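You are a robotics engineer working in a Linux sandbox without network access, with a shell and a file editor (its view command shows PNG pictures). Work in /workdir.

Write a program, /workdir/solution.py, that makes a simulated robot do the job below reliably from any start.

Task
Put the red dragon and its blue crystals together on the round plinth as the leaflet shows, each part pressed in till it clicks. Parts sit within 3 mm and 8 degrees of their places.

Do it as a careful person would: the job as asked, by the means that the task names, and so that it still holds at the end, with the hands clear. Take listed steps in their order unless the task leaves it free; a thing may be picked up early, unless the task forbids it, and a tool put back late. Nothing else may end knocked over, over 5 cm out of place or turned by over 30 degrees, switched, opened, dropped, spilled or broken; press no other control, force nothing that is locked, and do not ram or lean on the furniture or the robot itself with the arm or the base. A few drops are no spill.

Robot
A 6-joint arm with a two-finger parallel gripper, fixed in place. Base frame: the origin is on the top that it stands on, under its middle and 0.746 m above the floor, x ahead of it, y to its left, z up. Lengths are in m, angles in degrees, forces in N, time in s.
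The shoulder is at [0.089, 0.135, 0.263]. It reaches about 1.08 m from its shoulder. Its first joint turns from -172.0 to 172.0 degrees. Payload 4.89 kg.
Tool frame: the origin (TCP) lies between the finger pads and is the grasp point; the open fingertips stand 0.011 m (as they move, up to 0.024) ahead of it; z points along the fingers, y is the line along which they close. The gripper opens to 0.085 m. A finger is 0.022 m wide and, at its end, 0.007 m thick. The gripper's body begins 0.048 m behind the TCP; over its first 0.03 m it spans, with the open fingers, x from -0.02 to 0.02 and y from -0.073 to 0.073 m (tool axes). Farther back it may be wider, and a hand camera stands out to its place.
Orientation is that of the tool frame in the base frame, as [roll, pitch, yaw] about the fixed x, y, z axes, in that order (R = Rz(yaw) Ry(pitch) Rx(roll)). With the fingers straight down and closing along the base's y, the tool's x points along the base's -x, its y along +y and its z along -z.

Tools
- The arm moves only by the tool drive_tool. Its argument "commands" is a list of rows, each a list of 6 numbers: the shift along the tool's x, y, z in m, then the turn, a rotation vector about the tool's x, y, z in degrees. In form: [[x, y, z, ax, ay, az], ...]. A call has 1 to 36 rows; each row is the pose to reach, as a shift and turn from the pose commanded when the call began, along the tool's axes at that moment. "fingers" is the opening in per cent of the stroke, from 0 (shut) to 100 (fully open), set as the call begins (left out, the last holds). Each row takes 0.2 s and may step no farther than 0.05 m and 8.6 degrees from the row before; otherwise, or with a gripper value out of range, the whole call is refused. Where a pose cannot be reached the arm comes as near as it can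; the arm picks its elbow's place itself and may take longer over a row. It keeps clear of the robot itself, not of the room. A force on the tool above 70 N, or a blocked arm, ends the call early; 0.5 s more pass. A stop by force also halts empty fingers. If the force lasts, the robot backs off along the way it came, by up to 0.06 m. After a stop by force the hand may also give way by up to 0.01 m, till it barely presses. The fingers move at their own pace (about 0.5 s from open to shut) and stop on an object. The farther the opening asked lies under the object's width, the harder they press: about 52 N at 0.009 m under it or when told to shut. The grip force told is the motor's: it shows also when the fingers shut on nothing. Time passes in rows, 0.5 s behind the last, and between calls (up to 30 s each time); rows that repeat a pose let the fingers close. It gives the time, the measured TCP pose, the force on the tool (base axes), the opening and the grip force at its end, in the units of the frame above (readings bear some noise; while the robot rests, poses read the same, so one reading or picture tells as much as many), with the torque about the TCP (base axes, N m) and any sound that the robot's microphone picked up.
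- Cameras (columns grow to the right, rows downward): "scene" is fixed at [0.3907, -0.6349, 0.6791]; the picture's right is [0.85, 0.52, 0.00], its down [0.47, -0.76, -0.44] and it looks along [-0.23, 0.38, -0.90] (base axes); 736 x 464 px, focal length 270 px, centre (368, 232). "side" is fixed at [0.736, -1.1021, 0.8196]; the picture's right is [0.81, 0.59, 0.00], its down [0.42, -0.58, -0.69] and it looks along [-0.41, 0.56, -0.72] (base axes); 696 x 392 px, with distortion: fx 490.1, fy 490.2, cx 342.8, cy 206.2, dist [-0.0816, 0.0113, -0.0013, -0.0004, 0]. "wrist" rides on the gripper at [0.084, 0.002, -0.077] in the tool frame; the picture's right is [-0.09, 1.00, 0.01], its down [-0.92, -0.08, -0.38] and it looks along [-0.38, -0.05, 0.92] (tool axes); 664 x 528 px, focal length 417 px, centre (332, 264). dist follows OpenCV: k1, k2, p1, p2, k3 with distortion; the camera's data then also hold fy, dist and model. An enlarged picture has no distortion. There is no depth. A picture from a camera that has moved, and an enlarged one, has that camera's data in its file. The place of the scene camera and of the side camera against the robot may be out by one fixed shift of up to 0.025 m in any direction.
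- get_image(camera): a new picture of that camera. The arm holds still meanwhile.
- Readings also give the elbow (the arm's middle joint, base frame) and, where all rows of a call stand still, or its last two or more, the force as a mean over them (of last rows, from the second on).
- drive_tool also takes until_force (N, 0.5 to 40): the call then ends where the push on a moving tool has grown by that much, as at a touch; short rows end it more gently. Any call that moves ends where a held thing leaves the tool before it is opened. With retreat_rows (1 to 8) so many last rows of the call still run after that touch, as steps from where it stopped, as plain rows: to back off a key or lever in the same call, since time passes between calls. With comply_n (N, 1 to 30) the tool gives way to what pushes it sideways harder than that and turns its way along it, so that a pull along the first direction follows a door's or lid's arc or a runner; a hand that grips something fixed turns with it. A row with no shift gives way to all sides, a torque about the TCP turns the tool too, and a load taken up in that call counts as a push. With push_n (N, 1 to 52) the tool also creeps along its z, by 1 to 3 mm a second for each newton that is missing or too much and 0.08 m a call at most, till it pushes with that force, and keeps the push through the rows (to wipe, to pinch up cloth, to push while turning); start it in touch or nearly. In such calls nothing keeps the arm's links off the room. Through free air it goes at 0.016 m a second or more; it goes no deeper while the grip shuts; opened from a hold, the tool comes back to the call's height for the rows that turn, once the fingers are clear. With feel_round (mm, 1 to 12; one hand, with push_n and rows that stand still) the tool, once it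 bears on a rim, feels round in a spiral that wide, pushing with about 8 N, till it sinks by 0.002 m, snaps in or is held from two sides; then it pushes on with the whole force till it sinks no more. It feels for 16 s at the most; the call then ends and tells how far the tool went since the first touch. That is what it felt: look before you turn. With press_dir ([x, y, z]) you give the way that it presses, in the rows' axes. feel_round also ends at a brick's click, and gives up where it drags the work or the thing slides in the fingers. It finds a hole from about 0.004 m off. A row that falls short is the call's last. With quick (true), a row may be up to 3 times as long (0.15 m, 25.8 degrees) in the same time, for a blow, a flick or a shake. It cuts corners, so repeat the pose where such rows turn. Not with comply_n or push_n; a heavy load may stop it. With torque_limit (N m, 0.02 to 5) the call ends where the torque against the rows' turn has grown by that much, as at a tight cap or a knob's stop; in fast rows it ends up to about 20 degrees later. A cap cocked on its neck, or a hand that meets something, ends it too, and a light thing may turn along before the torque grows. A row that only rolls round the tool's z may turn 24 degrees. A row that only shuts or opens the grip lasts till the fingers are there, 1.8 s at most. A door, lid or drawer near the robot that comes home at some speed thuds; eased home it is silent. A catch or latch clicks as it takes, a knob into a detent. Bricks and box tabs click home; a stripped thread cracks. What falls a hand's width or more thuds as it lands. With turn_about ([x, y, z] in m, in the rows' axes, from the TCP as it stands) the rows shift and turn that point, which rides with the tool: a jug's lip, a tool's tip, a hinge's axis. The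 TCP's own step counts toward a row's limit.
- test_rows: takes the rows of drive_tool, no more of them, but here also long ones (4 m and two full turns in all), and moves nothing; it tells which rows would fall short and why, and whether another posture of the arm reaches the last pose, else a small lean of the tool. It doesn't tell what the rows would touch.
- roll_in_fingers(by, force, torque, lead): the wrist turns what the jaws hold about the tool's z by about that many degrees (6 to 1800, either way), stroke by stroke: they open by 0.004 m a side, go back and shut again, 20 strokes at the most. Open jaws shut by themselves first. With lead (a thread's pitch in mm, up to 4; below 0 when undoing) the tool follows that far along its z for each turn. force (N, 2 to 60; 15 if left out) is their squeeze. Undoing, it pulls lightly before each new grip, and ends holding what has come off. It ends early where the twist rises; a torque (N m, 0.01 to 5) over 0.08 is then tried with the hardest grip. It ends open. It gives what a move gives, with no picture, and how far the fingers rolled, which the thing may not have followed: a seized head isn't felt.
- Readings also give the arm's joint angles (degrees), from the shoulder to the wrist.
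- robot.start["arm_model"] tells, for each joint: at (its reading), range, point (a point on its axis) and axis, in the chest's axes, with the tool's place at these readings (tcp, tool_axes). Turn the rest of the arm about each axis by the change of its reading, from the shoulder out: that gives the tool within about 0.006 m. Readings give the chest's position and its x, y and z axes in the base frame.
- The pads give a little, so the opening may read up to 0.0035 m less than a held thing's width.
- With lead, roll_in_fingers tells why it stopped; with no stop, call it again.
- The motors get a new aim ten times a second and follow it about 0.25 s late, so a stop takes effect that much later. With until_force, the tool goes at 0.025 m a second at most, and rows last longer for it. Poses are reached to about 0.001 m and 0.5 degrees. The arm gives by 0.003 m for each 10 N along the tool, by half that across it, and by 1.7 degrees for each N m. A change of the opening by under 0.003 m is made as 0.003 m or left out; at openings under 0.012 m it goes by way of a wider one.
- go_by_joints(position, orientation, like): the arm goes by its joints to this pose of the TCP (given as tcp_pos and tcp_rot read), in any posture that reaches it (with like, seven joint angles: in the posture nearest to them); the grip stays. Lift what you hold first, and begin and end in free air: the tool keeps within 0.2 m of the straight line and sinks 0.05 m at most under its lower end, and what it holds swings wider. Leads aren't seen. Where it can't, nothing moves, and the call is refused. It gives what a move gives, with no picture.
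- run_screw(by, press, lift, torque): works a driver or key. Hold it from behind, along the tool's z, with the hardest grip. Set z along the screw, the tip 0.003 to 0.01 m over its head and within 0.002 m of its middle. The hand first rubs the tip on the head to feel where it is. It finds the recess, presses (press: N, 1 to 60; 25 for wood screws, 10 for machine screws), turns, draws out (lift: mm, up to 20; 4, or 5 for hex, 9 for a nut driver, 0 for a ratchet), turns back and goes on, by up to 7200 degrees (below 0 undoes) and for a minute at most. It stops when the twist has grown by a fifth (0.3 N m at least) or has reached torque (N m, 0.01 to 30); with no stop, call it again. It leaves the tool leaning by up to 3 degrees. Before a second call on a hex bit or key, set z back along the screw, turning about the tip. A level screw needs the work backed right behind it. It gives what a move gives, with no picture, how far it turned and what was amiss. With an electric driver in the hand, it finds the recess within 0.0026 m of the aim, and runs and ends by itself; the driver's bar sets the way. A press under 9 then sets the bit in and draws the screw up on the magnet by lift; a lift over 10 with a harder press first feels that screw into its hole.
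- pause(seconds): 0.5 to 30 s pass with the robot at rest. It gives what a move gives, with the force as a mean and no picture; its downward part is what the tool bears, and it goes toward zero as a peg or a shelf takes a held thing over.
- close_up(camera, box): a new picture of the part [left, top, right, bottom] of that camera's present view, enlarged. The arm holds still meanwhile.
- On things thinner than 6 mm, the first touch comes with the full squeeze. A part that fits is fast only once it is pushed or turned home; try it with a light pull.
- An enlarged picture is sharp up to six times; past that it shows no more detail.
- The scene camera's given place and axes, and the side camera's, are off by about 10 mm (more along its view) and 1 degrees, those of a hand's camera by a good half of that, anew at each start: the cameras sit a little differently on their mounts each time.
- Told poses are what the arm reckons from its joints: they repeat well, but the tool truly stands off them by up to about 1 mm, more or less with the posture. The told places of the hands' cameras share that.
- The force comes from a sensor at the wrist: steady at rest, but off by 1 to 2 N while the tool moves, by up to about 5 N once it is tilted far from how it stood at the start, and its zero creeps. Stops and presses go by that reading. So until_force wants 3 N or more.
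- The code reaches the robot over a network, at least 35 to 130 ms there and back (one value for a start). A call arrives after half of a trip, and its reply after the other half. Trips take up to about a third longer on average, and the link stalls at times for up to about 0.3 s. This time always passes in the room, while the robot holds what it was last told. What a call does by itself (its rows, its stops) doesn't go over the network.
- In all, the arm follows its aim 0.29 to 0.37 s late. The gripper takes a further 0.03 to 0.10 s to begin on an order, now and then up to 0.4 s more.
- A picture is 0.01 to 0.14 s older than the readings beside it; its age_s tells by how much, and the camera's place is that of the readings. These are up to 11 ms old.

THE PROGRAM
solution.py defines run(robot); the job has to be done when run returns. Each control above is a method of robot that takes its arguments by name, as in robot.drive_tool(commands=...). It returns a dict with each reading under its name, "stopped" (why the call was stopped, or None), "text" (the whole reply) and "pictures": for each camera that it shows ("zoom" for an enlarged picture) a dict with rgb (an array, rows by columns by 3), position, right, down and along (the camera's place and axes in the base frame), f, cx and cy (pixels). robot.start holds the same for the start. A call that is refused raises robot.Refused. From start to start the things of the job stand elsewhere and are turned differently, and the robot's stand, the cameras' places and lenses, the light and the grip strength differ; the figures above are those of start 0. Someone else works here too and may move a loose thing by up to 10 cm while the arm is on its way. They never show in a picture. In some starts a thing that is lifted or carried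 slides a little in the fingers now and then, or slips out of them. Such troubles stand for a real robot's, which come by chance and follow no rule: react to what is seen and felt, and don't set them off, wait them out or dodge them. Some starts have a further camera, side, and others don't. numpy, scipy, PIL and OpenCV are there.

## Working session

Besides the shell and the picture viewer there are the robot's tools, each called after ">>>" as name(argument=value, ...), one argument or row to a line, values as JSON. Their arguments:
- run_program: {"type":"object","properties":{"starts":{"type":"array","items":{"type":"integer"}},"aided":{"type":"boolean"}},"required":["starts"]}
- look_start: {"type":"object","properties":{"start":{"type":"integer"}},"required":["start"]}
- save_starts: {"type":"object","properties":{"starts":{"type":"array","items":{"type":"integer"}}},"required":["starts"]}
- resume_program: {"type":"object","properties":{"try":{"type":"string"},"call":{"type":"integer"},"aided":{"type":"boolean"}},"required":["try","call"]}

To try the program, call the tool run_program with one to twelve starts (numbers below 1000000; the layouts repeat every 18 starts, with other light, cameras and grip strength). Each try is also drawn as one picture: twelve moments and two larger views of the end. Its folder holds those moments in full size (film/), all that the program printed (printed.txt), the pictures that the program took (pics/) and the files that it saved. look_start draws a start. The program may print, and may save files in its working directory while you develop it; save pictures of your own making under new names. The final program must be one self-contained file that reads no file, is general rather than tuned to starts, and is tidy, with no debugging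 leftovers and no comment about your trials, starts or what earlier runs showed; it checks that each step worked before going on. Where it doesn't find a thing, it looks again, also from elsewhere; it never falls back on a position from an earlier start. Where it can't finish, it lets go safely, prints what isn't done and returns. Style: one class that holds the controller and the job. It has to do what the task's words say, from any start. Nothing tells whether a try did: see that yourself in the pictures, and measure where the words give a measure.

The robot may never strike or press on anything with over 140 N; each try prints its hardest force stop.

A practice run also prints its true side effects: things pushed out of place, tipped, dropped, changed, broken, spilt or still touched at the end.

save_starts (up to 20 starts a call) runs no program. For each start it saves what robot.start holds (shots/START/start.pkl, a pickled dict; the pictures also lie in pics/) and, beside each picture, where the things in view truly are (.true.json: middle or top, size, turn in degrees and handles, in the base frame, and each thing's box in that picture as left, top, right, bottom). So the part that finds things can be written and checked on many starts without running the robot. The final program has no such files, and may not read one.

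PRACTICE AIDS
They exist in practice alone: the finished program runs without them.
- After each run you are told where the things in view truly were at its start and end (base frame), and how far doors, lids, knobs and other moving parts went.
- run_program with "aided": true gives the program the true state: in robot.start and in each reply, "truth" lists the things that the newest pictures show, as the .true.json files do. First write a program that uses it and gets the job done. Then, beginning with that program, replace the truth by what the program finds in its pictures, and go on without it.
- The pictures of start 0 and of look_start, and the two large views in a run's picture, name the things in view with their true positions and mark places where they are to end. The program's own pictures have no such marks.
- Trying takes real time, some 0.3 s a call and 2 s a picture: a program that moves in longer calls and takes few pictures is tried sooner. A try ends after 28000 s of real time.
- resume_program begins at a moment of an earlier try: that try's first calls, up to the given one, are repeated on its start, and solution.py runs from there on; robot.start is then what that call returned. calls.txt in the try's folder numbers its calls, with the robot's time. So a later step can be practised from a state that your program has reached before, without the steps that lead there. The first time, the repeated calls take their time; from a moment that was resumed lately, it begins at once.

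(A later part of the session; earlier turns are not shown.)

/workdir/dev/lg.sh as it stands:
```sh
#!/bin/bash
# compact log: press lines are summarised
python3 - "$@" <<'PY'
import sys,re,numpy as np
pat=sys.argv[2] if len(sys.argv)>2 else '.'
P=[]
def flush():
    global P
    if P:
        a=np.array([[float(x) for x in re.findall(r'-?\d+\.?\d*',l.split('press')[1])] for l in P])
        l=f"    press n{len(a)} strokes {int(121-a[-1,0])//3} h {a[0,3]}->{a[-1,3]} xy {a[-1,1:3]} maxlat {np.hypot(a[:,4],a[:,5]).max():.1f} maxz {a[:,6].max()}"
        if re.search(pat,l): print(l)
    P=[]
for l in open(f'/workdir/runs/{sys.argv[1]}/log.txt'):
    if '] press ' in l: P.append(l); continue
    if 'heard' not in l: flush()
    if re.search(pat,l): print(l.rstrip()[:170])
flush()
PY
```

>>> run_program(
  starts=[114,117,120,123,124,125,132,135,138,141,142,143],
  aided=true,
)

```text
start 114: the program ran to its end; ended at 842 s after 602 calls; force stops 0; side effects: none; picture: runs/044_start114/film.png
truly, at the start (base frame, m): dragon plinth middle [0.552, 0.163, 0.013], turned 155.0 degrees; crystal cluster middle [0.402, 0.325, 0.009], turned 96.0 degrees; dragon body middle [0.786, -0.041, 0.026], turned 94.0 degrees; dragon tail middle [0.804, 0.194, 0.021], turned 128.0 degrees; dragon wing middle [0.828, 0.049, 0.071], turned 177.0 degrees; dragon wing middle [0.339, 0.077, 0.071], turned 177.0 degrees; dragon neck middle [0.345, 0.27, 0.009], turned -117.0 degrees; dragon head middle [0.434, -0.003, 0.009], turned 28.0 degrees; leaflet middle [0.62, -0.216, 0.131], turned 179.0 degrees
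truly, at the end (base frame, m): dragon plinth middle [0.552, 0.163, 0.013], turned 155.0 degrees; crystal cluster middle [0.539, 0.227, 0.046], turned 65.0 degrees; dragon body middle [0.548, 0.154, 0.059], turned 155.0 degrees; dragon tail middle [0.504, 0.101, 0.116], turned 153.0 degrees; dragon wing middle [0.609, 0.124, 0.142], turned 153.0 degrees; dragon wing middle [0.486, 0.182, 0.142], turned 157.0 degrees; dragon neck middle [0.563, 0.187, 0.116], turned 155.0 degrees; dragon head middle [0.571, 0.205, 0.161], turned 155.0 degrees
The dragon and its crystals are in their places. | setbacks 0 MB 380 cpu 112

start 117: the program ran to its end; ended at 945 s after 659 calls; force stops 0; side effects: none; picture: runs/044_start117/film.png
truly, at the start (base frame, m): dragon plinth middle [0.205, -0.533, 0.009], turned 166.0 degrees; crystal cluster middle [0.263, -0.28, 0.005], turned 91.0 degrees; dragon body middle [0.276, -0.877, 0.021], turned 97.0 degrees; dragon tail middle [0.371, -0.533, 0.008], turned -127.0 degrees; dragon wing middle [0.152, -0.784, 0.066], turned 94.0 degrees; dragon wing middle [0.12, -0.297, 0.066], turned 94.0 degrees; dragon neck middle [0.063, -0.527, 0.005], turned -74.0 degrees; dragon head middle [0.421, -0.61, 0.005], turned 107.0 degrees
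truly, at the end (base frame, m): dragon plinth middle [0.205, -0.533, 0.009], turned 166.0 degrees; crystal cluster middle [0.18, -0.473, 0.041], turned -14.0 degrees; dragon body middle [0.203, -0.542, 0.054], turned 166.0 degrees; dragon tail middle [0.17, -0.602, 0.111], turned 163.0 degrees; dragon wing middle [0.267, -0.561, 0.136], turned 162.0 degrees; dragon wing middle [0.137, -0.527, 0.136], turned 167.0 degrees; dragon neck middle [0.212, -0.508, 0.111], turned 166.0 degrees; dragon head middle [0.216, -0.489, 0.155], turned 166.0 degrees
The dragon and its crystals are in their places. | setbacks 1 MB 372 cpu 129

start 120: the program ran to its end; ended at 1263 s after 887 calls; force stops 0; side effects: none; picture: runs/044_start120/film.png
truly, at the start (base frame, m): dragon plinth middle [0.299, -0.49, 0.012], turned -100.0 degrees; crystal cluster middle [0.383, -0.18, 0.008], turned 17.0 degrees; dragon body middle [0.391, -0.836, 0.024], turned -5.0 degrees; dragon tail middle [0.419, -0.7, 0.011], turned 163.0 degrees; dragon wing middle [0.216, -0.765, 0.067], turned 93.0 degrees; dragon wing middle [0.187, -0.281, 0.067], turned 93.0 degrees; dragon neck middle [0.417, -0.222, 0.008], turned -37.0 degrees; dragon head middle [0.421, -0.383, 0.008], turned -131.0 degrees; leaflet middle [-0.001, -0.513, 0.126], turned 108.0 degrees
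truly, at the end (base frame, m): dragon plinth middle [0.299, -0.49, 0.012], turned -100.0 degrees; crystal cluster middle [0.242, -0.517, 0.043], turned -10.0 degrees; dragon body middle [0.308, -0.491, 0.056], turned -101.0 degrees; dragon tail middle [0.368, -0.52, 0.111], turned -103.0 degrees; dragon wing middle [0.319, -0.426, 0.136], turned -101.0 degrees; dragon wing middle [0.297, -0.556, 0.136], turned -99.0 degrees; dragon neck middle [0.273, -0.485, 0.111], turned -100.0 degrees; dragon head middle [0.255, -0.481, 0.154], turned -100.0 degrees; leaflet middle [-0.001, -0.513, 0.126], turned 108.0 degrees
The dragon and its crystals are in their places. | setbacks 4 MB 372 cpu 186

start 123: the program ran to its end; ended at 1069 s after 727 calls; force stops 0; side effects: none; picture: runs/044_start123/film.png
truly, at the start (base frame, m): dragon plinth middle [0.22, -0.514, 0.007], turned -90.0 degrees; crystal cluster middle [-0.022, -0.395, 0.003], turned 86.0 degrees; dragon body middle [0.02, -0.767, 0.019], turned -11.0 degrees; dragon tail middle [0.366, -0.757, 0.015], turned -57.0 degrees; dragon wing middle [0.107, -0.811, 0.062], turned 94.0 degrees; dragon wing middle [0.076, -0.326, 0.062], turned 94.0 degrees; dragon neck middle [0.073, -0.507, 0.003], turned -116.0 degrees; dragon head middle [0.238, -0.26, 0.003], turned -139.0 degrees; leaflet middle [-0.171, -0.603, 0.121], turned 100.0 degrees
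truly, at the end (base frame, m): dragon plinth middle [0.22, -0.513, 0.007], turned -90.0 degrees; crystal cluster middle [0.169, -0.551, 0.038], turned 180.0 degrees; dragon body middle [0.229, -0.513, 0.051], turned -90.0 degrees; dragon tail middle [0.293, -0.53, 0.106], turned -92.0 degrees; dragon wing middle [0.23, -0.448, 0.13], turned -92.0 degrees; dragon wing middle [0.23, -0.579, 0.13], turned -88.0 degrees; dragon neck middle [0.194, -0.513, 0.106], turned -89.0 degrees; dragon head middle [0.176, -0.513, 0.149], turned -90.0 degrees
The dragon and its crystals are in their places. | setbacks 3 MB 371 cpu 127

start 124: the program ran to its end; ended at 709 s after 456 calls; force stops 0; side effects: none; picture: runs/044_start124/film.png
truly, at the start (base frame, m): dragon plinth middle [0.149, -0.526, 0.004], turned -124.0 degrees; crystal cluster middle [0.315, -0.499, 0.001], turned 166.0 degrees; dragon body middle [0.044, -0.772, 0.016], turned 180.0 degrees; dragon tail middle [0.24, -0.67, 0.012], turned -69.0 degrees; dragon wing middle [0.152, -0.781, 0.059], turned 95.0 degrees; dragon wing middle [0.113, -0.299, 0.059], turned 95.0 degrees; dragon neck middle [0.283, -0.398, 0.001], turned 18.0 degrees; dragon head middle [0.372, -0.528, 0.0], turned 169.0 degrees; leaflet middle [-0.142, -0.49, 0.131], turned 94.0 degrees
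truly, at the end (base frame, m): dragon plinth middle [0.149, -0.526, 0.004], turned -124.0 degrees; crystal cluster middle [0.086, -0.529, 0.035], turned 146.0 degrees; dragon body middle [0.156, -0.531, 0.047], turned -124.0 degrees; dragon tail middle [0.198, -0.58, 0.102], turned -127.0 degrees; dragon wing middle [0.184, -0.825, -0.007], turned 69.0 degrees; dragon wing middle [0.113, -0.299, 0.059], turned 95.0 degrees; dragon neck middle [0.283, -0.398, 0.001], turned 18.0 degrees; dragon head middle [0.372, -0.528, 0.0], turned 169.0 degrees
Stopped: there is no way to take the right wing to its seat. Not mounted: right wing, left wing, neck, head. | setbacks 8 MB 367 cpu 113

start 125: the program ran to its end; ended at 1044 s after 737 calls; force stops 0; side effects: none; picture: runs/044_start125/film.png
truly, at the start (base frame, m): dragon plinth middle [0.233, -0.648, 0.009], turned -31.0 degrees; crystal cluster middle [-0.003, -0.433, 0.005], turned -150.0 degrees; dragon body middle [0.166, -0.859, 0.02], turned 140.0 degrees; dragon tail middle [0.326, -0.887, 0.016], turned 131.0 degrees; dragon wing middle [0.075, -0.823, 0.062], turned 86.0 degrees; dragon wing middle [0.109, -0.343, 0.062], turned 86.0 degrees; dragon neck middle [0.039, -0.561, 0.005], turned -130.0 degrees; dragon head middle [0.244, -0.501, 0.005], turned -104.0 degrees
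truly, at the end (base frame, m): dragon plinth middle [0.233, -0.648, 0.009], turned -31.0 degrees; crystal cluster middle [0.239, -0.709, 0.039], turned -122.0 degrees; dragon body middle [0.238, -0.641, 0.051], turned -32.0 degrees; dragon tail middle [0.284, -0.597, 0.104], turned -34.0 degrees; dragon wing middle [0.185, -0.608, 0.127], turned -33.0 degrees; dragon wing middle [0.292, -0.673, 0.127], turned -29.0 degrees; dragon neck middle [0.22, -0.669, 0.104], turned -31.0 degrees; dragon head middle [0.211, -0.685, 0.145], turned -31.0 degrees
The dragon and its crystals are in their places. | setbacks 1 MB 371 cpu 118

start 132: the program ran to its end; ended at 929 s after 635 calls; force stops 0; side effects: none; picture: runs/044_start132/film.png
truly, at the start (base frame, m): dragon plinth middle [0.552, 0.163, 0.013], turned 155.0 degrees; crystal cluster middle [0.402, 0.325, 0.009], turned 96.0 degrees; dragon body middle [0.786, -0.041, 0.026], turned 94.0 degrees; dragon tail middle [0.804, 0.194, 0.021], turned 128.0 degrees; dragon wing middle [0.828, 0.049, 0.071], turned 177.0 degrees; dragon wing middle [0.339, 0.077, 0.071], turned 177.0 degrees; dragon neck middle [0.345, 0.27, 0.009], turned -117.0 degrees; dragon head middle [0.434, -0.003, 0.009], turned 28.0 degrees; leaflet middle [0.62, -0.216, 0.131], turned 179.0 degrees
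truly, at the end (base frame, m): dragon plinth middle [0.552, 0.163, 0.013], turned 155.0 degrees; crystal cluster middle [0.539, 0.227, 0.046], turned 65.0 degrees; dragon body middle [0.548, 0.154, 0.059], turned 155.0 degrees; dragon tail middle [0.504, 0.101, 0.116], turned 153.0 degrees; dragon wing middle [0.608, 0.123, 0.142], turned 152.0 degrees; dragon wing middle [0.486, 0.182, 0.142], turned 156.0 degrees; dragon neck middle [0.563, 0.187, 0.116], turned 156.0 degrees; dragon head middle [0.571, 0.205, 0.161], turned 155.0 degrees
The dragon and its crystals are in their places. | setbacks 0 MB 372 cpu 142

start 135: the program ran to its end; ended at 911 s after 616 calls; force stops 0; side effects: none; picture: runs/044_start135/film.png
truly, at the start (base frame, m): dragon plinth middle [0.205, -0.533, 0.009], turned 166.0 degrees; crystal cluster middle [0.263, -0.28, 0.005], turned 91.0 degrees; dragon body middle [0.276, -0.877, 0.021], turned 97.0 degrees; dragon tail middle [0.371, -0.533, 0.008], turned -127.0 degrees; dragon wing middle [0.152, -0.784, 0.066], turned 94.0 degrees; dragon wing middle [0.12, -0.297, 0.066], turned 94.0 degrees; dragon neck middle [0.063, -0.527, 0.005], turned -74.0 degrees; dragon head middle [0.421, -0.61, 0.005], turned 107.0 degrees
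truly, at the end (base frame, m): dragon plinth middle [0.205, -0.534, 0.009], turned 166.0 degrees; crystal cluster middle [0.18, -0.474, 0.041], turned -14.0 degrees; dragon body middle [0.203, -0.543, 0.054], turned 166.0 degrees; dragon tail middle [0.17, -0.602, 0.111], turned 163.0 degrees; dragon wing middle [0.268, -0.561, 0.136], turned 164.0 degrees; dragon wing middle [0.137, -0.528, 0.136], turned 168.0 degrees; dragon neck middle [0.211, -0.508, 0.111], turned 166.0 degrees; dragon head middle [0.216, -0.49, 0.155], turned 166.0 degrees
The dragon and its crystals are in their places. | setbacks 0 MB 375 cpu 116

start 138: the program ran to its end; ended at 1066 s after 744 calls; force stops 0; side effects: none; picture: runs/044_start138/film.png
truly, at the start (base frame, m): dragon plinth middle [0.299, -0.49, 0.012], turned -100.0 degrees; crystal cluster middle [0.383, -0.18, 0.008], turned 17.0 degrees; dragon body middle [0.391, -0.836, 0.024], turned -5.0 degrees; dragon tail middle [0.419, -0.7, 0.011], turned 163.0 degrees; dragon wing middle [0.216, -0.765, 0.067], turned 93.0 degrees; dragon wing middle [0.187, -0.281, 0.067], turned 93.0 degrees; dragon neck middle [0.417, -0.222, 0.008], turned -37.0 degrees; dragon head middle [0.421, -0.383, 0.008], turned -131.0 degrees
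truly, at the end (base frame, m): dragon plinth middle [0.3, -0.488, 0.012], turned -99.0 degrees; crystal cluster middle [0.243, -0.517, 0.043], turned 81.0 degrees; dragon body middle [0.309, -0.489, 0.056], turned -99.0 degrees; dragon tail middle [0.369, -0.516, 0.111], turned -101.0 degrees; dragon wing middle [0.321, -0.425, 0.136], turned -102.0 degrees; dragon wing middle [0.299, -0.554, 0.136], turned -97.0 degrees; dragon neck middle [0.274, -0.484, 0.111], turned -99.0 degrees; dragon head middle [0.256, -0.481, 0.154], turned -99.0 degrees; leaflet middle [-0.001, -0.513, 0.126], turned 108.0 degrees
The dragon and its crystals are in their places. | setbacks 4 MB 372 cpu 133

start 141: the program ran to its end; ended at 1043 s after 729 calls; force stops 0; side effects: none; picture: runs/044_start141/film.png
truly, at the start (base frame, m): dragon plinth middle [0.22, -0.514, 0.007], turned -90.0 degrees; crystal cluster middle [-0.022, -0.395, 0.003], turned 86.0 degrees; dragon body middle [0.02, -0.767, 0.019], turned -11.0 degrees; dragon tail middle [0.366, -0.757, 0.015], turned -57.0 degrees; dragon wing middle [0.107, -0.811, 0.062], turned 94.0 degrees; dragon wing middle [0.076, -0.326, 0.062], turned 94.0 degrees; dragon neck middle [0.073, -0.507, 0.003], turned -116.0 degrees; dragon head middle [0.238, -0.26, 0.003], turned -139.0 degrees
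truly, at the end (base frame, m): dragon plinth middle [0.22, -0.512, 0.007], turned -90.0 degrees; crystal cluster middle [0.169, -0.549, 0.038], turned 180.0 degrees; dragon body middle [0.229, -0.512, 0.051], turned -90.0 degrees; dragon tail middle [0.293, -0.528, 0.106], turned -91.0 degrees; dragon wing middle [0.23, -0.447, 0.13], turned -92.0 degrees; dragon wing middle [0.228, -0.578, 0.13], turned -90.0 degrees; dragon neck middle [0.194, -0.512, 0.106], turned -90.0 degrees; dragon head middle [0.176, -0.512, 0.149], turned -91.0 degrees; leaflet middle [-0.171, -0.603, 0.121], turned 100.0 degrees
The dragon and its crystals are in their places. | setbacks 0 MB 377 cpu 113

start 142: the program ran to its end; ended at 1000 s after 696 calls; force stops 0; side effects: none; picture: runs/044_start142/film.png
truly, at the start (base frame, m): dragon plinth middle [0.149, -0.526, 0.004], turned -124.0 degrees; crystal cluster middle [0.315, -0.499, 0.001], turned 166.0 degrees; dragon body middle [0.044, -0.772, 0.016], turned 180.0 degrees; dragon tail middle [0.24, -0.67, 0.012], turned -69.0 degrees; dragon wing middle [0.152, -0.781, 0.059], turned 95.0 degrees; dragon wing middle [0.113, -0.299, 0.059], turned 95.0 degrees; dragon neck middle [0.283, -0.398, 0.001], turned 18.0 degrees; dragon head middle [0.372, -0.528, 0.0], turned 169.0 degrees; leaflet middle [-0.142, -0.49, 0.131], turned 94.0 degrees
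truly, at the end (base frame, m): dragon plinth middle [0.149, -0.526, 0.004], turned -124.0 degrees; crystal cluster middle [0.086, -0.529, 0.035], turned 56.0 degrees; dragon body middle [0.156, -0.531, 0.047], turned -124.0 degrees; dragon tail middle [0.199, -0.58, 0.102], turned -126.0 degrees; dragon wing middle [0.192, -0.478, 0.126], turned -125.0 degrees; dragon wing middle [0.121, -0.585, 0.126], turned -122.0 degrees; dragon neck middle [0.127, -0.512, 0.102], turned -124.0 degrees; dragon head middle [0.112, -0.502, 0.144], turned -124.0 degrees; leaflet middle [-0.142, -0.49, 0.131], turned 94.0 degrees
The dragon and its crystals are in their places. | setbacks 0 MB 367 cpu 109

start 143: the program ran to its end; ended at 1040 s after 746 calls; force stops 0; side effects: none; picture: runs/044_start143/film.png
truly, at the start (base frame, m): dragon plinth middle [0.233, -0.648, 0.009], turned -31.0 degrees; crystal cluster middle [-0.003, -0.433, 0.005], turned -150.0 degrees; dragon body middle [0.166, -0.859, 0.02], turned 140.0 degrees; dragon tail middle [0.326, -0.887, 0.016], turned 131.0 degrees; dragon wing middle [0.075, -0.823, 0.062], turned 86.0 degrees; dragon wing middle [0.109, -0.343, 0.062], turned 86.0 degrees; dragon neck middle [0.039, -0.561, 0.005], turned -130.0 degrees; dragon head middle [0.244, -0.501, 0.005], turned -104.0 degrees
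truly, at the end (base frame, m): dragon plinth middle [0.233, -0.648, 0.009], turned -32.0 degrees; crystal cluster middle [0.238, -0.709, 0.039], turned 149.0 degrees; dragon body middle [0.238, -0.641, 0.051], turned -31.0 degrees; dragon tail middle [0.284, -0.597, 0.104], turned -34.0 degrees; dragon wing middle [0.184, -0.608, 0.127], turned -32.0 degrees; dragon wing middle [0.292, -0.673, 0.127], turned -30.0 degrees; dragon neck middle [0.22, -0.67, 0.104], turned -31.0 degrees; dragon head middle [0.212, -0.685, 0.145], turned -31.0 degrees
The dragon and its crystals are in their places. | setbacks 0 MB 370 cpu 127
```

```bash
cd /workdir && dev/lg.sh 044_start124 | sed -n '/checkpoint right wing/,$p' | head -90; for s in 117 120 123 125 138; do echo == $s; dev/lg.sh 044_start$s "SETBACK|stopped|no click|no route|plinth again|thud|strokes (2[0-9]|3[0-9]|40) "; done
```

```text
[581s p77] === checkpoint right wing call 372
[585s p78] plinth check 0.74 doubted []
[592s p80] locate right wing 0.83 [0.001 0.103] up [ 0.04 -0.01 1. ]
[592s p80] plan right wing 2.53 ['plinth'] () False
[603s p80] grasp 0 z [ 0.26 0. -0.97] tilt 18.0
[603s p81] pregrasp 0.83 [ 0.2 -0.1 0.1]
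[608s p81] gripped 13.2 12.69 [-0.4 0.2 1. ]
[610s p82] in hand 0.66 [-0.3 0. 0.2] [ 0.3 0.3 -0.3] gap 13.2
[610s p82] stopped [0.1364, -0.7034, 0.1206] [173.9, -7.5, 121.9] [0.1, 0.7, 0.0] [-0.07, -0.01, 0.0] stopped in row 4: the held thing left the tool; the commanded pose i
[610s p82] heard: thud [0.1, 0.7, 0.0]
[615s p82] SETBACK the right wing slipped out of the fingers
[618s p82] TRUE dragon wing [ 0.113 -0.299 0.059] -> [ 0.184 -0.825 -0.007] 69.0 90
[631s p86] try right wing 0.8 [ 0.195 -0.797 0.001] 159 0.05 0.04
[642s p88] locate right wing 0.76 [0. 0.18] up [0.17 0.99 0.01]
[642s p88] plan right wing inf False () False
[642s p88] plan right wing inf False ['left wing'] False
[642s p88] plan right wing inf False ['neck'] False
[642s p88] plan right wing inf False ['head'] False
[642s p88] plan right wing inf False ['left wing', 'neck'] False
[642s p88] plan right wing inf False ['left wing', 'neck', 'head'] False
[642s p88] SETBACK there is no way to take the right wing to its seat
[647s p89] plinth check 0.69 doubted []
[654s p91] locate right wing 0.76 [0. 0.117] up [0.17 0.99 0.01]
[654s p91] plan right wing inf False () False
[654s p91] plan right wing inf False ['left wing'] False
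[654s p91] plan right wing inf False ['neck'] False
[654s p91] plan right wing inf False ['head'] False
[654s p91] plan right wing inf False ['left wing', 'neck'] False
[654s p91] plan right wing inf False ['left wing', 'neck', 'head'] False
[654s p91] SETBACK there is no way to take the right wing to its seat
[659s p92] plinth check 0.69 doubted []
[666s p94] locate right wing 0.77 [0. 0.087] up [0.17 0.99 0.01]
[666s p94] plan right wing inf False () False
[666s p94] plan right wing inf False ['left wing'] False
[666s p94] plan right wing inf False ['neck'] False
[666s p94] plan right wing inf False ['head'] False
[666s p94] plan right wing inf False ['left wing', 'neck'] False
[666s p94] plan right wing inf False ['left wing', 'neck', 'head'] False
[666s p94] SETBACK there is no way to take the right wing to its seat
[672s p95] plinth check 0.76 doubted []
[678s p97] locate right wing 0.78 [0. 0.09] up [0.17 0.99 0.01]
[678s p97] plan right wing inf False () False
[678s p97] plan right wing inf False ['left wing'] False
[678s p97] plan right wing inf False ['neck'] False
[678s p97] plan right wing inf False ['head'] False
[678s p97] plan right wing inf False ['left wing', 'neck'] False
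[678s p97] plan right wing inf False ['left wing', 'neck', 'head'] False
[678s p97] SETBACK there is no way to take the right wing to its seat
[684s p98] plinth check 0.7 doubted []
[690s p100] locate right wing 0.75 [0. 0.231] up [0.16 0.99 0. ]
[690s p100] plan right wing inf False () False
[690s p100] plan right wing inf False ['left wing'] False
[690s p100] plan right wing inf False ['neck'] False
[690s p100] plan right wing inf False ['head'] False
[690s p100] plan right wing inf False ['left wing', 'neck'] False
[690s p100] plan right wing inf False ['left wing', 'neck', 'head'] False
[690s p100] SETBACK there is no way to take the right wing to its seat
[697s p101] plinth check 0.76 doubted []
[705s p103] locate right wing 0.77 [0. 0.235] up [0.17 0.99 0.01]
[705s p103] plan right wing inf False () False
[705s p103] plan right wing inf False ['left wing'] False
[705s p103] plan right wing inf False ['neck'] False
[705s p103] plan right wing inf False ['head'] False
[705s p103] plan right wing inf False ['left wing', 'neck'] False
[705s p103] plan right wing inf False ['left wing', 'neck', 'head'] False
[705s p103] SETBACK there is no way to take the right wing to its seat
Stopped: there is no way to take the right wing to its seat. Not mounted: right wing, left wing, neck, head.
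== 117
[302s p54] SETBACK the body isn't where it was
== 120
[171s p32] stopped [0.3193, -0.2246, 0.1312] [158.0, 15.9, 170.5] [0.4, -0.1, -0.2] [-0.01, 0.04, 0.0] stopped in row 4: the held thing left the tool; the commanded pose 
[174s p32] SETBACK the crystal slipped out of the fingers
[212s p40] stopped [0.3381, -0.2558, 0.091] [160.8, 15.1, -149.5] [1.4, -0.5, 0.0] [0.01, 0.18, 0.07] stopped in row 5: the held thing left the tool; the commanded pose i
[214s p40] SETBACK the crystal slipped out of the fingers
[514s p77] SETBACK the fingers didn't get hold of the tail
[536s p81] SETBACK the fingers didn't get hold of the tail
== 123
[282s p46] stopped [0.1033, -0.6892, 0.169] [-170.5, -20.4, 74.1] [-0.6, 0.0, -0.3] [-0.04, -0.09, -0.03] stopped in row 4: the held thing left the tool; the commanded po
[285s p46] SETBACK the body slipped out of the fingers
[663s p91] stopped [0.092, -0.5401, 0.0857] [-169.9, -0.1, 65.6] [0.7, -0.1, -0.2] [-0.04, 0.1, -0.01] stopped in row 10: the held thing left the tool; the commanded pose
[667s p91] SETBACK the neck slipped out of the fingers
[718s p99] stopped [0.0594, -0.5279, 0.0763] [-174.4, 4.0, -24.6] [0.1, -0.2, -0.2] [-0.02, 0.02, -0.01] stopped in row 6: the held thing left the tool; the commanded pos
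[720s p99] SETBACK the neck slipped out of the fingers
== 125
[369s p57] SETBACK the body isn't where it was
== 138
[273s p45] stopped [0.3914, -0.8335, 0.0685] [-170.7, 14.5, 89.7] [-0.3, -0.1, -0.7] [-0.01, 0.01, 0.0] stopped in row 6: the held thing left the tool; the commanded pose
[274s p45] SETBACK the body slipped out of the fingers
[316s p53] stopped [0.4001, -0.8079, 0.2348] [170.6, -14.9, -90.1] [0.4, -0.3, -1.2] [0.0, 0.1, -0.01] stopped in row 5: the held thing left the tool; the commanded pose 
[316s p53] heard: thud [0.4, -0.3, -1.2]
[319s p53] SETBACK the body slipped out of the fingers
[438s p68] SETBACK the fingers didn't get hold of the tail
    press n39 strokes 26 h 7.9->-1.7 xy [-2.8  0.3] maxlat 7.1 maxz 23.5
[928s p122] stopped [0.4479, -0.3686, 0.064] [-155.8, -21.1, -165.6] [-0.4, -0.3, -0.8] [-0.02, 0.01, 0.03] stopped in row 6: the held thing left the tool; the commanded 
[930s p122] SETBACK the head slipped out of the fingers
```

View /workdir/runs/044_start124/film.png

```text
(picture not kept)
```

```bash
cd /workdir && cat src/b_shapes.py && cat src/h_room.py
```

```text
# ---------------------------------------------------------------- the kit, in mm at full size

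# A solid is a kind, a colour, the sides (x or -x) that it stands on, and cross-sections: x, y, z and half widths.
NOTHING, RED, GREY, IVORY, YELLOW, BLUE, SKIN, HOLE, BLACK, WOOD, VAGUE = range(11)
PAINTS = (RED, SKIN, BLUE, YELLOW, IVORY)
ONE, BOTH = (1,), (1, -1)
WINGS, RACKS = ("right wing", "left wing"), ("right rack", "left rack")
WING = [
    ("block", GREY, ONE, [[0, 0, -10.5, 2.1, 2.1], [0, 0, -8.9, 3.7, 3.7], [0, 0, 0, 3.7, 3.7]]),
    ("stack", RED, ONE, [[0, 0, 0, 8.3], [0.7, 0, 11.1, 7.4]]),
    ("tube", RED, ONE, [[0.2, 0.1, 7, 6.9], [4.1, 0.9, 37, 6.1], [11, -0.1, 66, 5.8]]),
    ("ball", RED, ONE, [[11.9, -0.4, 69.7, 6.4, 6.3, 6.5]]),
    ("cone", IVORY, ONE, [[12.6, 0.6, 71, 3.1], [9.7, -2.8, 82.3, 0.2]]),
    ("tube", RED, ONE, [[11.9, -0.4, 69.7, 3.3], [38.4, 1.8, 88.9, 2.3], [65.7, 4.1, 103.7, 1.1]]),
    ("tube", RED, ONE, [[11.9, -0.4, 69.7, 3.3], [58.8, 4.8, 73.8, 2.3], [109.5, 10.7, 73, 1.2]]),
    ("tube", RED, ONE, [[11.9, -0.4, 69.7, 3.2], [58, 6.9, 51.4, 2.2], [101.9, 14, 29, 1.1]]),
    ("tube", RED, ONE, [[11.9, -0.4, 69.7, 3.3], [34, 4.6, 42.5, 2.2], [56.3, 9.8, 9.6, 1.1]]),
    ("sheet", SKIN, ONE, [[11.9, -0.4, 69.7], [65.7, 4.1, 103.7], [69.4, 5, 92], [82, 7.2, 81.5], [109.5, 10.7, 73],
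                          [95, 10, 60.5], [92, 11, 48], [96, 12.6, 37.5], [101.9, 14, 29], [81.8, 11.4, 29.8],
                          [67.5, 9.8, 26], [59.3, 9.5, 17.5], [56.3, 9.8, 9.6], [42.9, 7.4, 16.6], [29.2, 5.1, 19.8],
                          [18, 3.5, 19], [4, 1.8, 11]]),
]
SOLIDS = {
    "left wing": WING,
    "right wing": [(kind, colour, (-1,), rows) for kind, colour, _, rows in WING],
    "plinth": [
        ("disc", BLACK, ONE, [[0, 0, 0, 89], [0, 0, 1.5, 89], [0, 0, 11.9, 87], [0, 0, 18.3, 87]]),
        ("block", GREY, ONE, [[0, 0, 18.3, 52.3, 65], [0, 0, 27.5, 52.3, 65]]),
        ("block", HOLE, ONE, [[0, 8.4, 27, 30, 44.6], [0, 8.4, 27.52, 30, 44.6]]),
        ("block", HOLE, ONE, [[37.7, -51.3, 27, 11.1, 11.1], [37.7, -51.3, 27.52, 11.1, 11.1]]),
        ("block", VAGUE, BOTH, [[60, 0, 18.3, 11.5, 55], [58, 0, 29, 10, 53]]),
        ("block", VAGUE, ONE, [[0, 71, 18.3, 38, 8], [0, 71, 25.5, 36, 6]]),
        ("block", VAGUE, ONE, [[0, -71, 18.3, 38, 8], [0, -71, 25.5, 36, 6]]),
    ],
    "crystal": [
        ("block", GREY, ONE, [[0, 0, 0, 8.9, 8.9], [0, 0, 1.6, 10.5, 10.5], [0, 0, 16.3, 10.5, 10.5],
                              [0, 0, 17.9, 8.9, 8.9]]),
        ("cone", BLUE, ONE, [[0, 0, 17, 5.6], [0, 0, 44.2, 5.6], [0, 0, 50.3, 0.1]]),
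        ("cone", BLUE, BOTH, [[5.1, 0, 17, 3.5], [7.4, 0, 29.7, 3.5], [8, 0, 35.5, 0.1]]),
        ("cone", BLUE, ONE, [[0, 5.1, 17, 3.5], [0, 7.4, 29.7, 3.5], [0, 8, 35.5, 0.1]]),
        ("cone", BLUE, ONE, [[0, -5.1, 17, 3.5], [0, -7.4, 29.7, 3.5], [0, -8, 35.5, 0.1]]),
    ],
    "body": [
        ("block", GREY, ONE, [[0, 0, 0, 27.6, 42.4], [0, 0, 1.6, 29.2, 44], [0, 0, 9.5, 29.2, 44]]),
        ("tube", RED, ONE, [[0, -48.1, 50.3, 5.8, 6.6], [0, -38, 49.7, 15.9, 15.2], [0, -20, 48.1, 20.4, 20.6],
                            [0, 2, 45.5, 18, 18], [0, 24, 43, 17.1, 17.2], [0, 40, 41.1, 12.1, 12.9],
                            [0, 49.2, 40, 6.2, 6.1]]),
        ("stack", RED, ONE, [[0, -31.3, 50, 15.1], [0, -31.4, 75.6, 11.9]]),
        ("stack", RED, BOTH, [[6.4, -2.4, 46, 11], [14.7, -2.1, 58, 9.5], [14.7, -2.1, 71.4, 8.4]]),
        ("stack", RED, ONE, [[0, 36.6, 43, 11.6], [0, 35.5, 60.9, 10.4]]),
        ("block", HOLE, ONE, [[0, -31.4, 75.1, 3.9, 3.9], [0, -31.4, 75.62, 3.9, 3.9]]),
        ("block", HOLE, BOTH, [[14.7, -2.1, 70.9, 3.9, 3.9], [14.7, -2.1, 71.42, 3.9, 3.9]]),
        ("block", HOLE, ONE, [[0, 35.5, 60.4, 3.9, 3.9], [0, 35.5, 60.92, 3.9, 3.9]]),
        ("tube", RED, BOTH, [[14.6, -23.1, 43.9, 9.4], [20.4, -17.9, 34.2, 7.4], [22.5, -20, 21.9, 5.7],
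                             [19.9, -28.4, 11.7, 4.8]]),
        ("tube", RED, BOTH, [[13.6, 29.1, 37.8, 10.5], [19.8, 15.7, 32, 8.5], [21.9, 17.5, 21.4, 6.5],
                             [21.1, 28.7, 12.2, 4.2]]),
        ("ball", RED, BOTH, [[19.9, -31.3, 12.7, 6.2, 7.6, 3.8]]),
        ("ball", RED, BOTH, [[21, 25.6, 12.6, 6, 7.6, 3.6]]),
        ("cone", IVORY, ONE, [[0, 11.3, 59.1, 2.6], [0, 14.8, 67.7, 0.2]]),
        ("cone", IVORY, ONE, [[0, 18.1, 58, 3.1], [0, 22.2, 67.6, 0.2]]),
        ("ball", YELLOW, ONE, [[0, -43.9, 45.1, 10.3, 7.3, 4.7]]),
        ("ball", YELLOW, ONE, [[0, -39.3, 38.6, 9, 5.6, 4]]),
        ("ball", YELLOW, ONE, [[0, -28.5, 32.8, 10.3, 7, 4.4]]),
        ("ball", YELLOW, ONE, [[0, -5.3, 30.1, 10, 6.6, 3.7]]),
        ("ball", YELLOW, ONE, [[0, 6.2, 30.4, 9.9, 6.4, 4.1]]),
    ],
    "tail": [
        ("block", GREY, ONE, [[0, 0, -10.5, 2.1, 2.1], [0, 0, -8.9, 3.7, 3.7], [0, 0, 0, 3.7, 3.7]]),
        ("stack", RED, ONE, [[0, 0, 0, 10.5], [0.2, 3.3, 14.7, 9.9]]),
        ("tube", RED, ONE, [[0, 0.9, 11.6, 9], [0.5, 8.1, 19.6, 8.6], [1, 20.9, 23.3, 7.8], [3.5, 35.6, 23.1, 6.8],
                            [9.6, 49.1, 23.6, 5.8], [21.9, 61.8, 30.1, 4.6], [35.3, 66.3, 45.8, 3.3],
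                            [38, 61.9, 59.3, 2.2]]),
        ("cone", IVORY, ONE, [[37, 61.8, 56.1, 0.5, 0.5], [38.2, 61.6, 61.9, 6.7, 2], [38.7, 58.7, 74.8, 0.1, 0.1]]),
        ("cone", IVORY, ONE, [[0.6, 8.3, 26.4, 2.1], [1, 10, 32.6, 0.3]]),
        ("cone", IVORY, ONE, [[0.7, 18, 29, 2.1], [1.5, 19.6, 35.2, 0.3]]),
        ("cone", IVORY, ONE, [[2.1, 28.9, 28.8, 2.1], [2.5, 30.4, 34.9, 0.3]]),
        ("cone", IVORY, ONE, [[4.9, 39.7, 27.4, 2.1], [5.5, 41.4, 33.9, 0.3]]),
        ("cone", IVORY, ONE, [[10.2, 49.5, 27.2, 2.1], [10.8, 51.6, 34.1, 0.3]]),
    ],
    "neck": [
        ("block", GREY, ONE, [[0, 0, -10.5, 2.1, 2.1], [0, 0, -8.9, 3.7, 3.7], [0, 0, 0, 3.7, 3.7]]),
        ("stack", RED, ONE, [[0, 0, 0, 12], [0, -1, 11.6, 11.3], [0, -4.6, 23.1, 10.5], [0, -8.2, 34.7, 9.9],
                             [0, -8.4, 46.2, 9.4]]),
        ("block", HOLE, ONE, [[0, -8.4, 45.7, 3.9, 3.9], [0, -8.4, 46.22, 3.9, 3.9]]),
        ("ball", YELLOW, ONE, [[0, -9, 14.6, 6.9, 4.7, 5.2]]),
        ("ball", YELLOW, ONE, [[0, -11.7, 23.2, 6.9, 4.7, 5.2]]),
        ("ball", YELLOW, ONE, [[0, -14.4, 31.5, 6.9, 4.7, 5.2]]),
        ("ball", YELLOW, ONE, [[0, -15.3, 39.8, 6.9, 4.7, 5.2]]),
        ("cone", IVORY, ONE, [[0, 9.3, 6.5, 1.8], [0, 13.9, 9, 0.2]]),
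        ("cone", IVORY, ONE, [[0, 8.5, 15.5, 1.8], [0, 12.7, 17.3, 0.2]]),
        ("cone", IVORY, ONE, [[0, 5.6, 23.7, 1.8], [0, 10.2, 25.7, 0.2]]),
        ("cone", IVORY, ONE, [[0, 2.5, 31.8, 1.8], [0, 6.3, 32.9, 0.2]]),
        ("cone", IVORY, ONE, [[0, 0.7, 39.5, 1.8], [0, 6.5, 42.5, 0.2]]),
    ],
    "head": [
        ("block", GREY, ONE, [[0, 0, -10.5, 2.1, 2.1], [0, 0, -8.9, 3.7, 3.7], [0, 0, 0, 3.7, 3.7]]),
        ("stack", RED, ONE, [[0, 0, 0, 9.4], [0, -0.7, 10, 10.4]]),
        ("ball", RED, ONE, [[0, -4.2, 14.6, 12.5, 15.6, 11.6]]),
        ("tube", RED, ONE, [[0, -8, 15.5, 9.9, 10.5], [0, -25, 15.9, 7.6, 7.6], [0, -44, 13.7, 5.4, 5.2]]),
        ("ball", RED, ONE, [[0, -42.9, 14.7, 5.8, 4, 4.6]]),
        ("tube", YELLOW, ONE, [[0, -7, 9.3, 6.7, 6.9], [0, -22, 6.3, 5, 5], [0, -38.9, 3.8, 2.9, 2.9]]),
        ("tube", IVORY, BOTH, [[6.3, 1, 22, 3.7], [9.5, 11.5, 28.2, 2.6], [10.5, 20, 39.9, 0.4]]),
        ("cone", IVORY, BOTH, [[9.4, 4.2, 12.6, 2.2], [12.8, 11.8, 13.8, 0.2]]),
        ("ball", YELLOW, BOTH, [[9.1, -14.7, 19.4, 2.5, 2.4, 2.4]]),
        ("ball", RED, BOTH, [[7.8, -13.7, 22.4, 3, 5, 1.7]]),
        ("cone", IVORY, BOTH, [[3.7, -41.9, 11.1, 1.3], [4.5, -41.9, 6.6, 0.2]]),
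        ("cone", IVORY, BOTH, [[3.7, -37.7, 11.7, 1.4], [4.4, -37.7, 6.6, 0.2]]),
        ("cone", IVORY, BOTH, [[4.2, -31.4, 10.9, 1.1], [4.2, -31.5, 6.8, 0.2]]),
        ("cone", IVORY, BOTH, [[4, -25.2, 12, 1.3], [4.5, -25.2, 7.2, 0.2]]),
    ],
}
PEG_TURNS = {"tail": -3}

# A rack's origin is on the table under its wing; its other holes are free to stand a part in.
RACK_TOP, RACK_ENDS = 24.7, {"right rack": 23, "left rack": 33.3}
RACK_HOLES = {"right rack": (-179,), "left rack": (-89.5, -179)}
for rack in RACKS:
    SOLIDS[rack] = [("block", WOOD, ONE, [[0, -89.5, z, 18, 89.5 + RACK_ENDS[rack]] for z in (0, RACK_TOP)])] + [
        ("block", HOLE, ONE, [[0, y, RACK_TOP + z, 3.9, 3.9] for z in (-0.5, 0.02)]) for y in RACK_HOLES[rack]]
SOLIDS["leaflet"] = [("block", IVORY, ONE, [[0, 0, 0, 212, 97], [0, 95, 268, 212, 2]])]
POLE = (-100, -160)
SOLIDS["stand"] = [("block", BLACK, ONE, [[6, -32, 0, 146, 183], [6, -32, 100, 146, 183]]),
                   ("disc", BLACK, ONE, [[*POLE, 100, 45], [*POLE, 130, 30], [*POLE, 300, 30]]),
                   ("disc", BLACK, ONE, [[60, 0, 100, 80], [60, 0, 340, 70]])]

# The leaflet's steps, with each part's place on the plinth; every part sits with the plinth's axes.
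SEATS = {"crystal": (37.7, -51.3, 20.7), "body": (0, 8.4, 20.7), "tail": (0, 43.9, 81.6),
         "right wing": (-14.65, 6.3, 92.1), "left wing": (14.65, 6.3, 92.1), "neck": (0, -23, 96.3),
         "head": (0, -31.4, 142.5)}
# ---------------------------------------------------------------- keeping clear of things

def thinned(points, step):
    return points[np.unique(np.floor(points / step) @ [1, 1e4, 1e8], return_index=True)[1]]


def surface(mesh, step):
    """Points all over a mesh, about a step apart."""
    corners = mesh.points[mesh.faces]
    areas = length(np.cross(corners[:, 1] - corners[:, 0], corners[:, 2] - corners[:, 0])) / 2
    face = spread(np.ceil(2 * areas / step ** 2))[0]
    shares = np.random.default_rng(2).dirichlet((0.7, 0.7, 0.7), len(face))
    return thinned(np.r_[mesh.points, np.einsum("nk,nkd->nd", shares, corners[face])], step)


def filled(solids):
    """Solids with their sheets as the fingers meet them: somewhat thicker, and without scallops."""
    for kind, colour, sides, rows in solids:
        if kind == "sheet":
            rows = np.array(rows)[ConvexHull(np.array(rows)[:, ::2]).vertices]
            yield kind, colour, sides, rows + [0, 1.8, 0]
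        yield kind, colour, sides, rows


@cache
def model_of(name, scale):
    return Record(mesh=mesh_of(SOLIDS[name], scale),
                  skin=surface(mesh_of(filled(SOLIDS[name]), scale), {"stand": 12, "leaflet": 5}.get(name, 2) * MM))


@cache
def hand_balls(gap):
    """Balls (x, y, z, radius) that fill the hand at an opening."""
    x, z = gap / 2 / MM, fingertip(gap) / MM
    rim = [(y, z - 1) for y in range(-10, 11, 5)] + [(y, z - back) for y in (-10, 10) for back in (6, 12, 20, 30)]
    balls = [[side * (x + out), y, ahead, 1] for side in BOTH for out in (1, 6.5) for y, ahead in rim]
    counts = (5, 4), (6, 2), (5, 4), (4, 2), (3, 2), (2, 3), (4, 1), (3, 1), (5, 1), (3, 2)
    for piece, ((kind, _, sides, rows), (along, across)) in enumerate(zip(hand_solids(gap), counts)):
        stations = (np.arange(along) + 0.5) / along * (len(rows) - 1)
        for row in np.array([np.interp(stations, range(len(rows)), column) for column in np.transpose(rows)]).T:
            radius = min(row[3:])
            balls += [[side * (row[0] + k * (row[3] - radius)), row[1] + k * (row[-1] - radius), row[2],
                       radius * (1.25 if piece > 2 and kind != "disc" else 1)]
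                      for side in sides for k in np.linspace(-1, 1, across)]
    return np.array(balls)[:, [1, 0, 2, 3]] * [-MM, MM, MM, MM]


def arm_balls(joints):
    corners = arm_at(joints)[1]
    aside, link = unit(corners[:, 4] - corners[:, 3]), unit(corners[:, 5] - corners[:, 4])
    centres = [corners[:, int(k)] * (1 - k % 1) + corners[:, int(k) + 1] * (k % 1)
               for k in (0.6, 0.8, 1, 1.5, 2, 2.2, 2.4, 2.6, 2.8, 3, 3.5, 4, 4.5, 5, 5.8)]
    centres = np.stack(centres + [corners[:, 3] - 0.02 * aside, corners[:, 4] - 0.02 * link], 1)
    return np.concatenate([centres, np.full_like(centres[..., :1], 0.068)], -1)


def cloud_of(points, step):
    """Points, with a search tree for exact distances to them and a grid of rough ones."""
    cells = np.round((points - points.min(0)) / step).astype(int)
    empty = np.ones(cells.max(0) + 1, bool)
    empty[tuple(cells.T)] = False
    return Record(tree=cKDTree(points, balanced_tree=False), corner=points.min(0), step=step,
                  rough=ndimage.distance_transform_edt(empty, step).astype(np.float32))


@lru_cache(3)
def cloud_around(things):
    return cloud_of(np.concatenate([moved(np.reshape(T, (4, 4)), model_of(name, scale).skin)
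                                    for name, scale, T in things]), 0.01)


def distance_to(cloud, balls, most):
    """For each set of balls, how far it is from a cloud, up to most."""
    at = (balls[..., :3] - cloud.corner) / cloud.step
    cells = (at + 0.5).astype(int).clip(0, np.array(cloud.rough.shape) - 1)
    at -= cells
    far = np.sqrt(cloud.rough[cells[..., 0], cells[..., 1], cells[..., 2]] ** 2
                  + np.einsum("...i,...i", at, at) * cloud.step ** 2) - balls[..., 3]
    slack, least = 1.4 * cloud.step, far.min(1, keepdims=True)
    close = (far < np.minimum(most, least + slack) + slack) & (least > -slack)
    far[close] = cloud.tree.query(balls[close, :3])[0] - balls[close, 3]
    return np.minimum(far.min(1), most)


def carried(T, balls):
    centres = balls[..., :3] @ T[:, :3, :3].transpose(0, 2, 1) + T[:, None, :3, 3]
    return np.concatenate([centres, balls[..., 3:] + 0 * centres[..., :1]], -1)


def clearance(room, T, balls, most=0.015, floor=0.0):
    """For tool poses, how far the arm and the balls that ride with the tool are from everything; -1 out of reach."""
    joints, clear = joints_at(T), np.full(len(T), -1.0)
    slack = 3 * MM * joint_room(joints)
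    reached = slack > 0
    balls = np.concatenate([carried(T, balls)[reached], arm_balls(joints[reached])], 1)
    above = (balls[..., 2] - balls[..., 3]).min(1) - room.table - (floor + 0 * clear)[reached]
    before = ((room.wall[:3, 3] - balls[..., :3]) @ room.wall[:3, 1] - balls[..., 3]).min(1)
    clear[reached] = np.min([slack[reached], above, before, distance_to(room.cloud, balls, most)], 0)
    return clear


def straight(A, B, step):
    """Tool poses from just after A to B."""
    distance, turned = apart(A, B)
    count = int(max(distance / step, turned / 7)) + 1
    return [shift((B[:3, 3] - A[:3, 3]) * k) @ A @ turn(turn_of(inverse(A) @ B) * k)
            for k in np.arange(1, count + 1) / count]


def sweep(A, B):
    """Close tool poses from A to B: the TCP goes straight and the hand turns as evenly moving joints would turn it."""
    a, b = joints_at(A), joints_at(B)
    turns = Rotation.from_matrix(arm_at(np.linspace(a, b, 21))[0][:, :3, :3])
    count = int(max(apart(A, B)[0] / 0.013, np.degrees((turns[1:] * turns[:-1].inv()).magnitude().max()) * 8)) + 2
    T = arm_at(np.linspace(a, b, count))[0]
    T[:, :3, 3] = np.linspace(A[:3, 3], B[:3, 3], count)
    return T


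def route(room, start, goal, balls, rng):
    """Sweeps that lead clear of everything from start to goal, or None."""
    ends = np.array([start, goal])
    if np.isnan(joints_at(ends)).any():
        return None
    at_ends = clearance(room, ends, balls)
    at_ends -= 0.3 * abs(at_ends) + 0.5 * MM

    def free(T):
        away = T[:, None, :3, 3] - ends[:, :3, 3]
        turned = length((T[:, None, :3, :3] - ends[:, :3, :3]).reshape(-1, 2, 9))
        needed = np.minimum((at_ends + 0.1 * np.maximum(length(away) - 0.04, 0) + 0.01 * turned).min(1), 0.012)
        floor = np.clip(2 * (length(away[..., :2]).min(1) - 0.04), 0, room.floor)
        return clearance(room, T, balls, floor=floor) >= needed

    stops = [shift(UP * rise) @ T @ shift(-UP * back) for T in (start, goal) for back in (0, 0.04, 0.08)
             for rise in (0, 0.03, 0.06, 0.1, 0.15, 0.2, 0.3) if rise or back]
    direct = sweep(start, goal)
    for share, size in zip(rng.uniform(-0.4, 1.4, 90).clip(0, 1), rng.random(90)):
        T = direct[round(share * (len(direct) - 1))]
        stops.append(shift((rng.normal(size=3) * 0.1 + 0.25 * UP * rng.random()) * size) @ T
                     @ turn(rng.normal(size=3) * 20 * size * (0 < share < 1)))
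    stops, inward = np.array(stops), room.wall[:3, 1]
    over_table = stops[:, :3, 3] @ inward > min(room.edge, *ends[:, :3, 3] @ inward) - 0.005
    stops = np.r_[ends, stops[over_table & free(stops) & (joint_room(joints_at(stops)) > 0)]]
    joints = joints_at(stops)
    costs = length(stops[:, None, :3, 3] - stops[:, :3, 3]) + length(joints[:, None] - joints) * MM + 0.04
    tested, nearness = {}, np.exp(-costs / 0.2)
    while len(tested) < 400:
        before = dijkstra(costs, indices=1, return_predecessors=True)[1]
        if before[0] < 0:
            break
        a, sweeps = 0, []
        while a != 1:
            b = before[a]
            if (a, b) not in tested:
                T = tested[a, b] = sweep(stops[a], stops[b])
                if not (free(T[::5]).all() and free(T).all() and abs(np.diff(joints_at(T), axis=0)).max() < 12):
                    costs[a, b] = costs[b, a] = 0
                    # Sweeps between stops near these two are likely to be blocked as well.
                    alike = np.outer(nearness[a], nearness[b])
                    costs += 0.05 * (alike + alike.T) * (costs > 0)
                    break
            sweeps.append(tested[a, b])
            a = b
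        else:
            return sweeps
    return None
```

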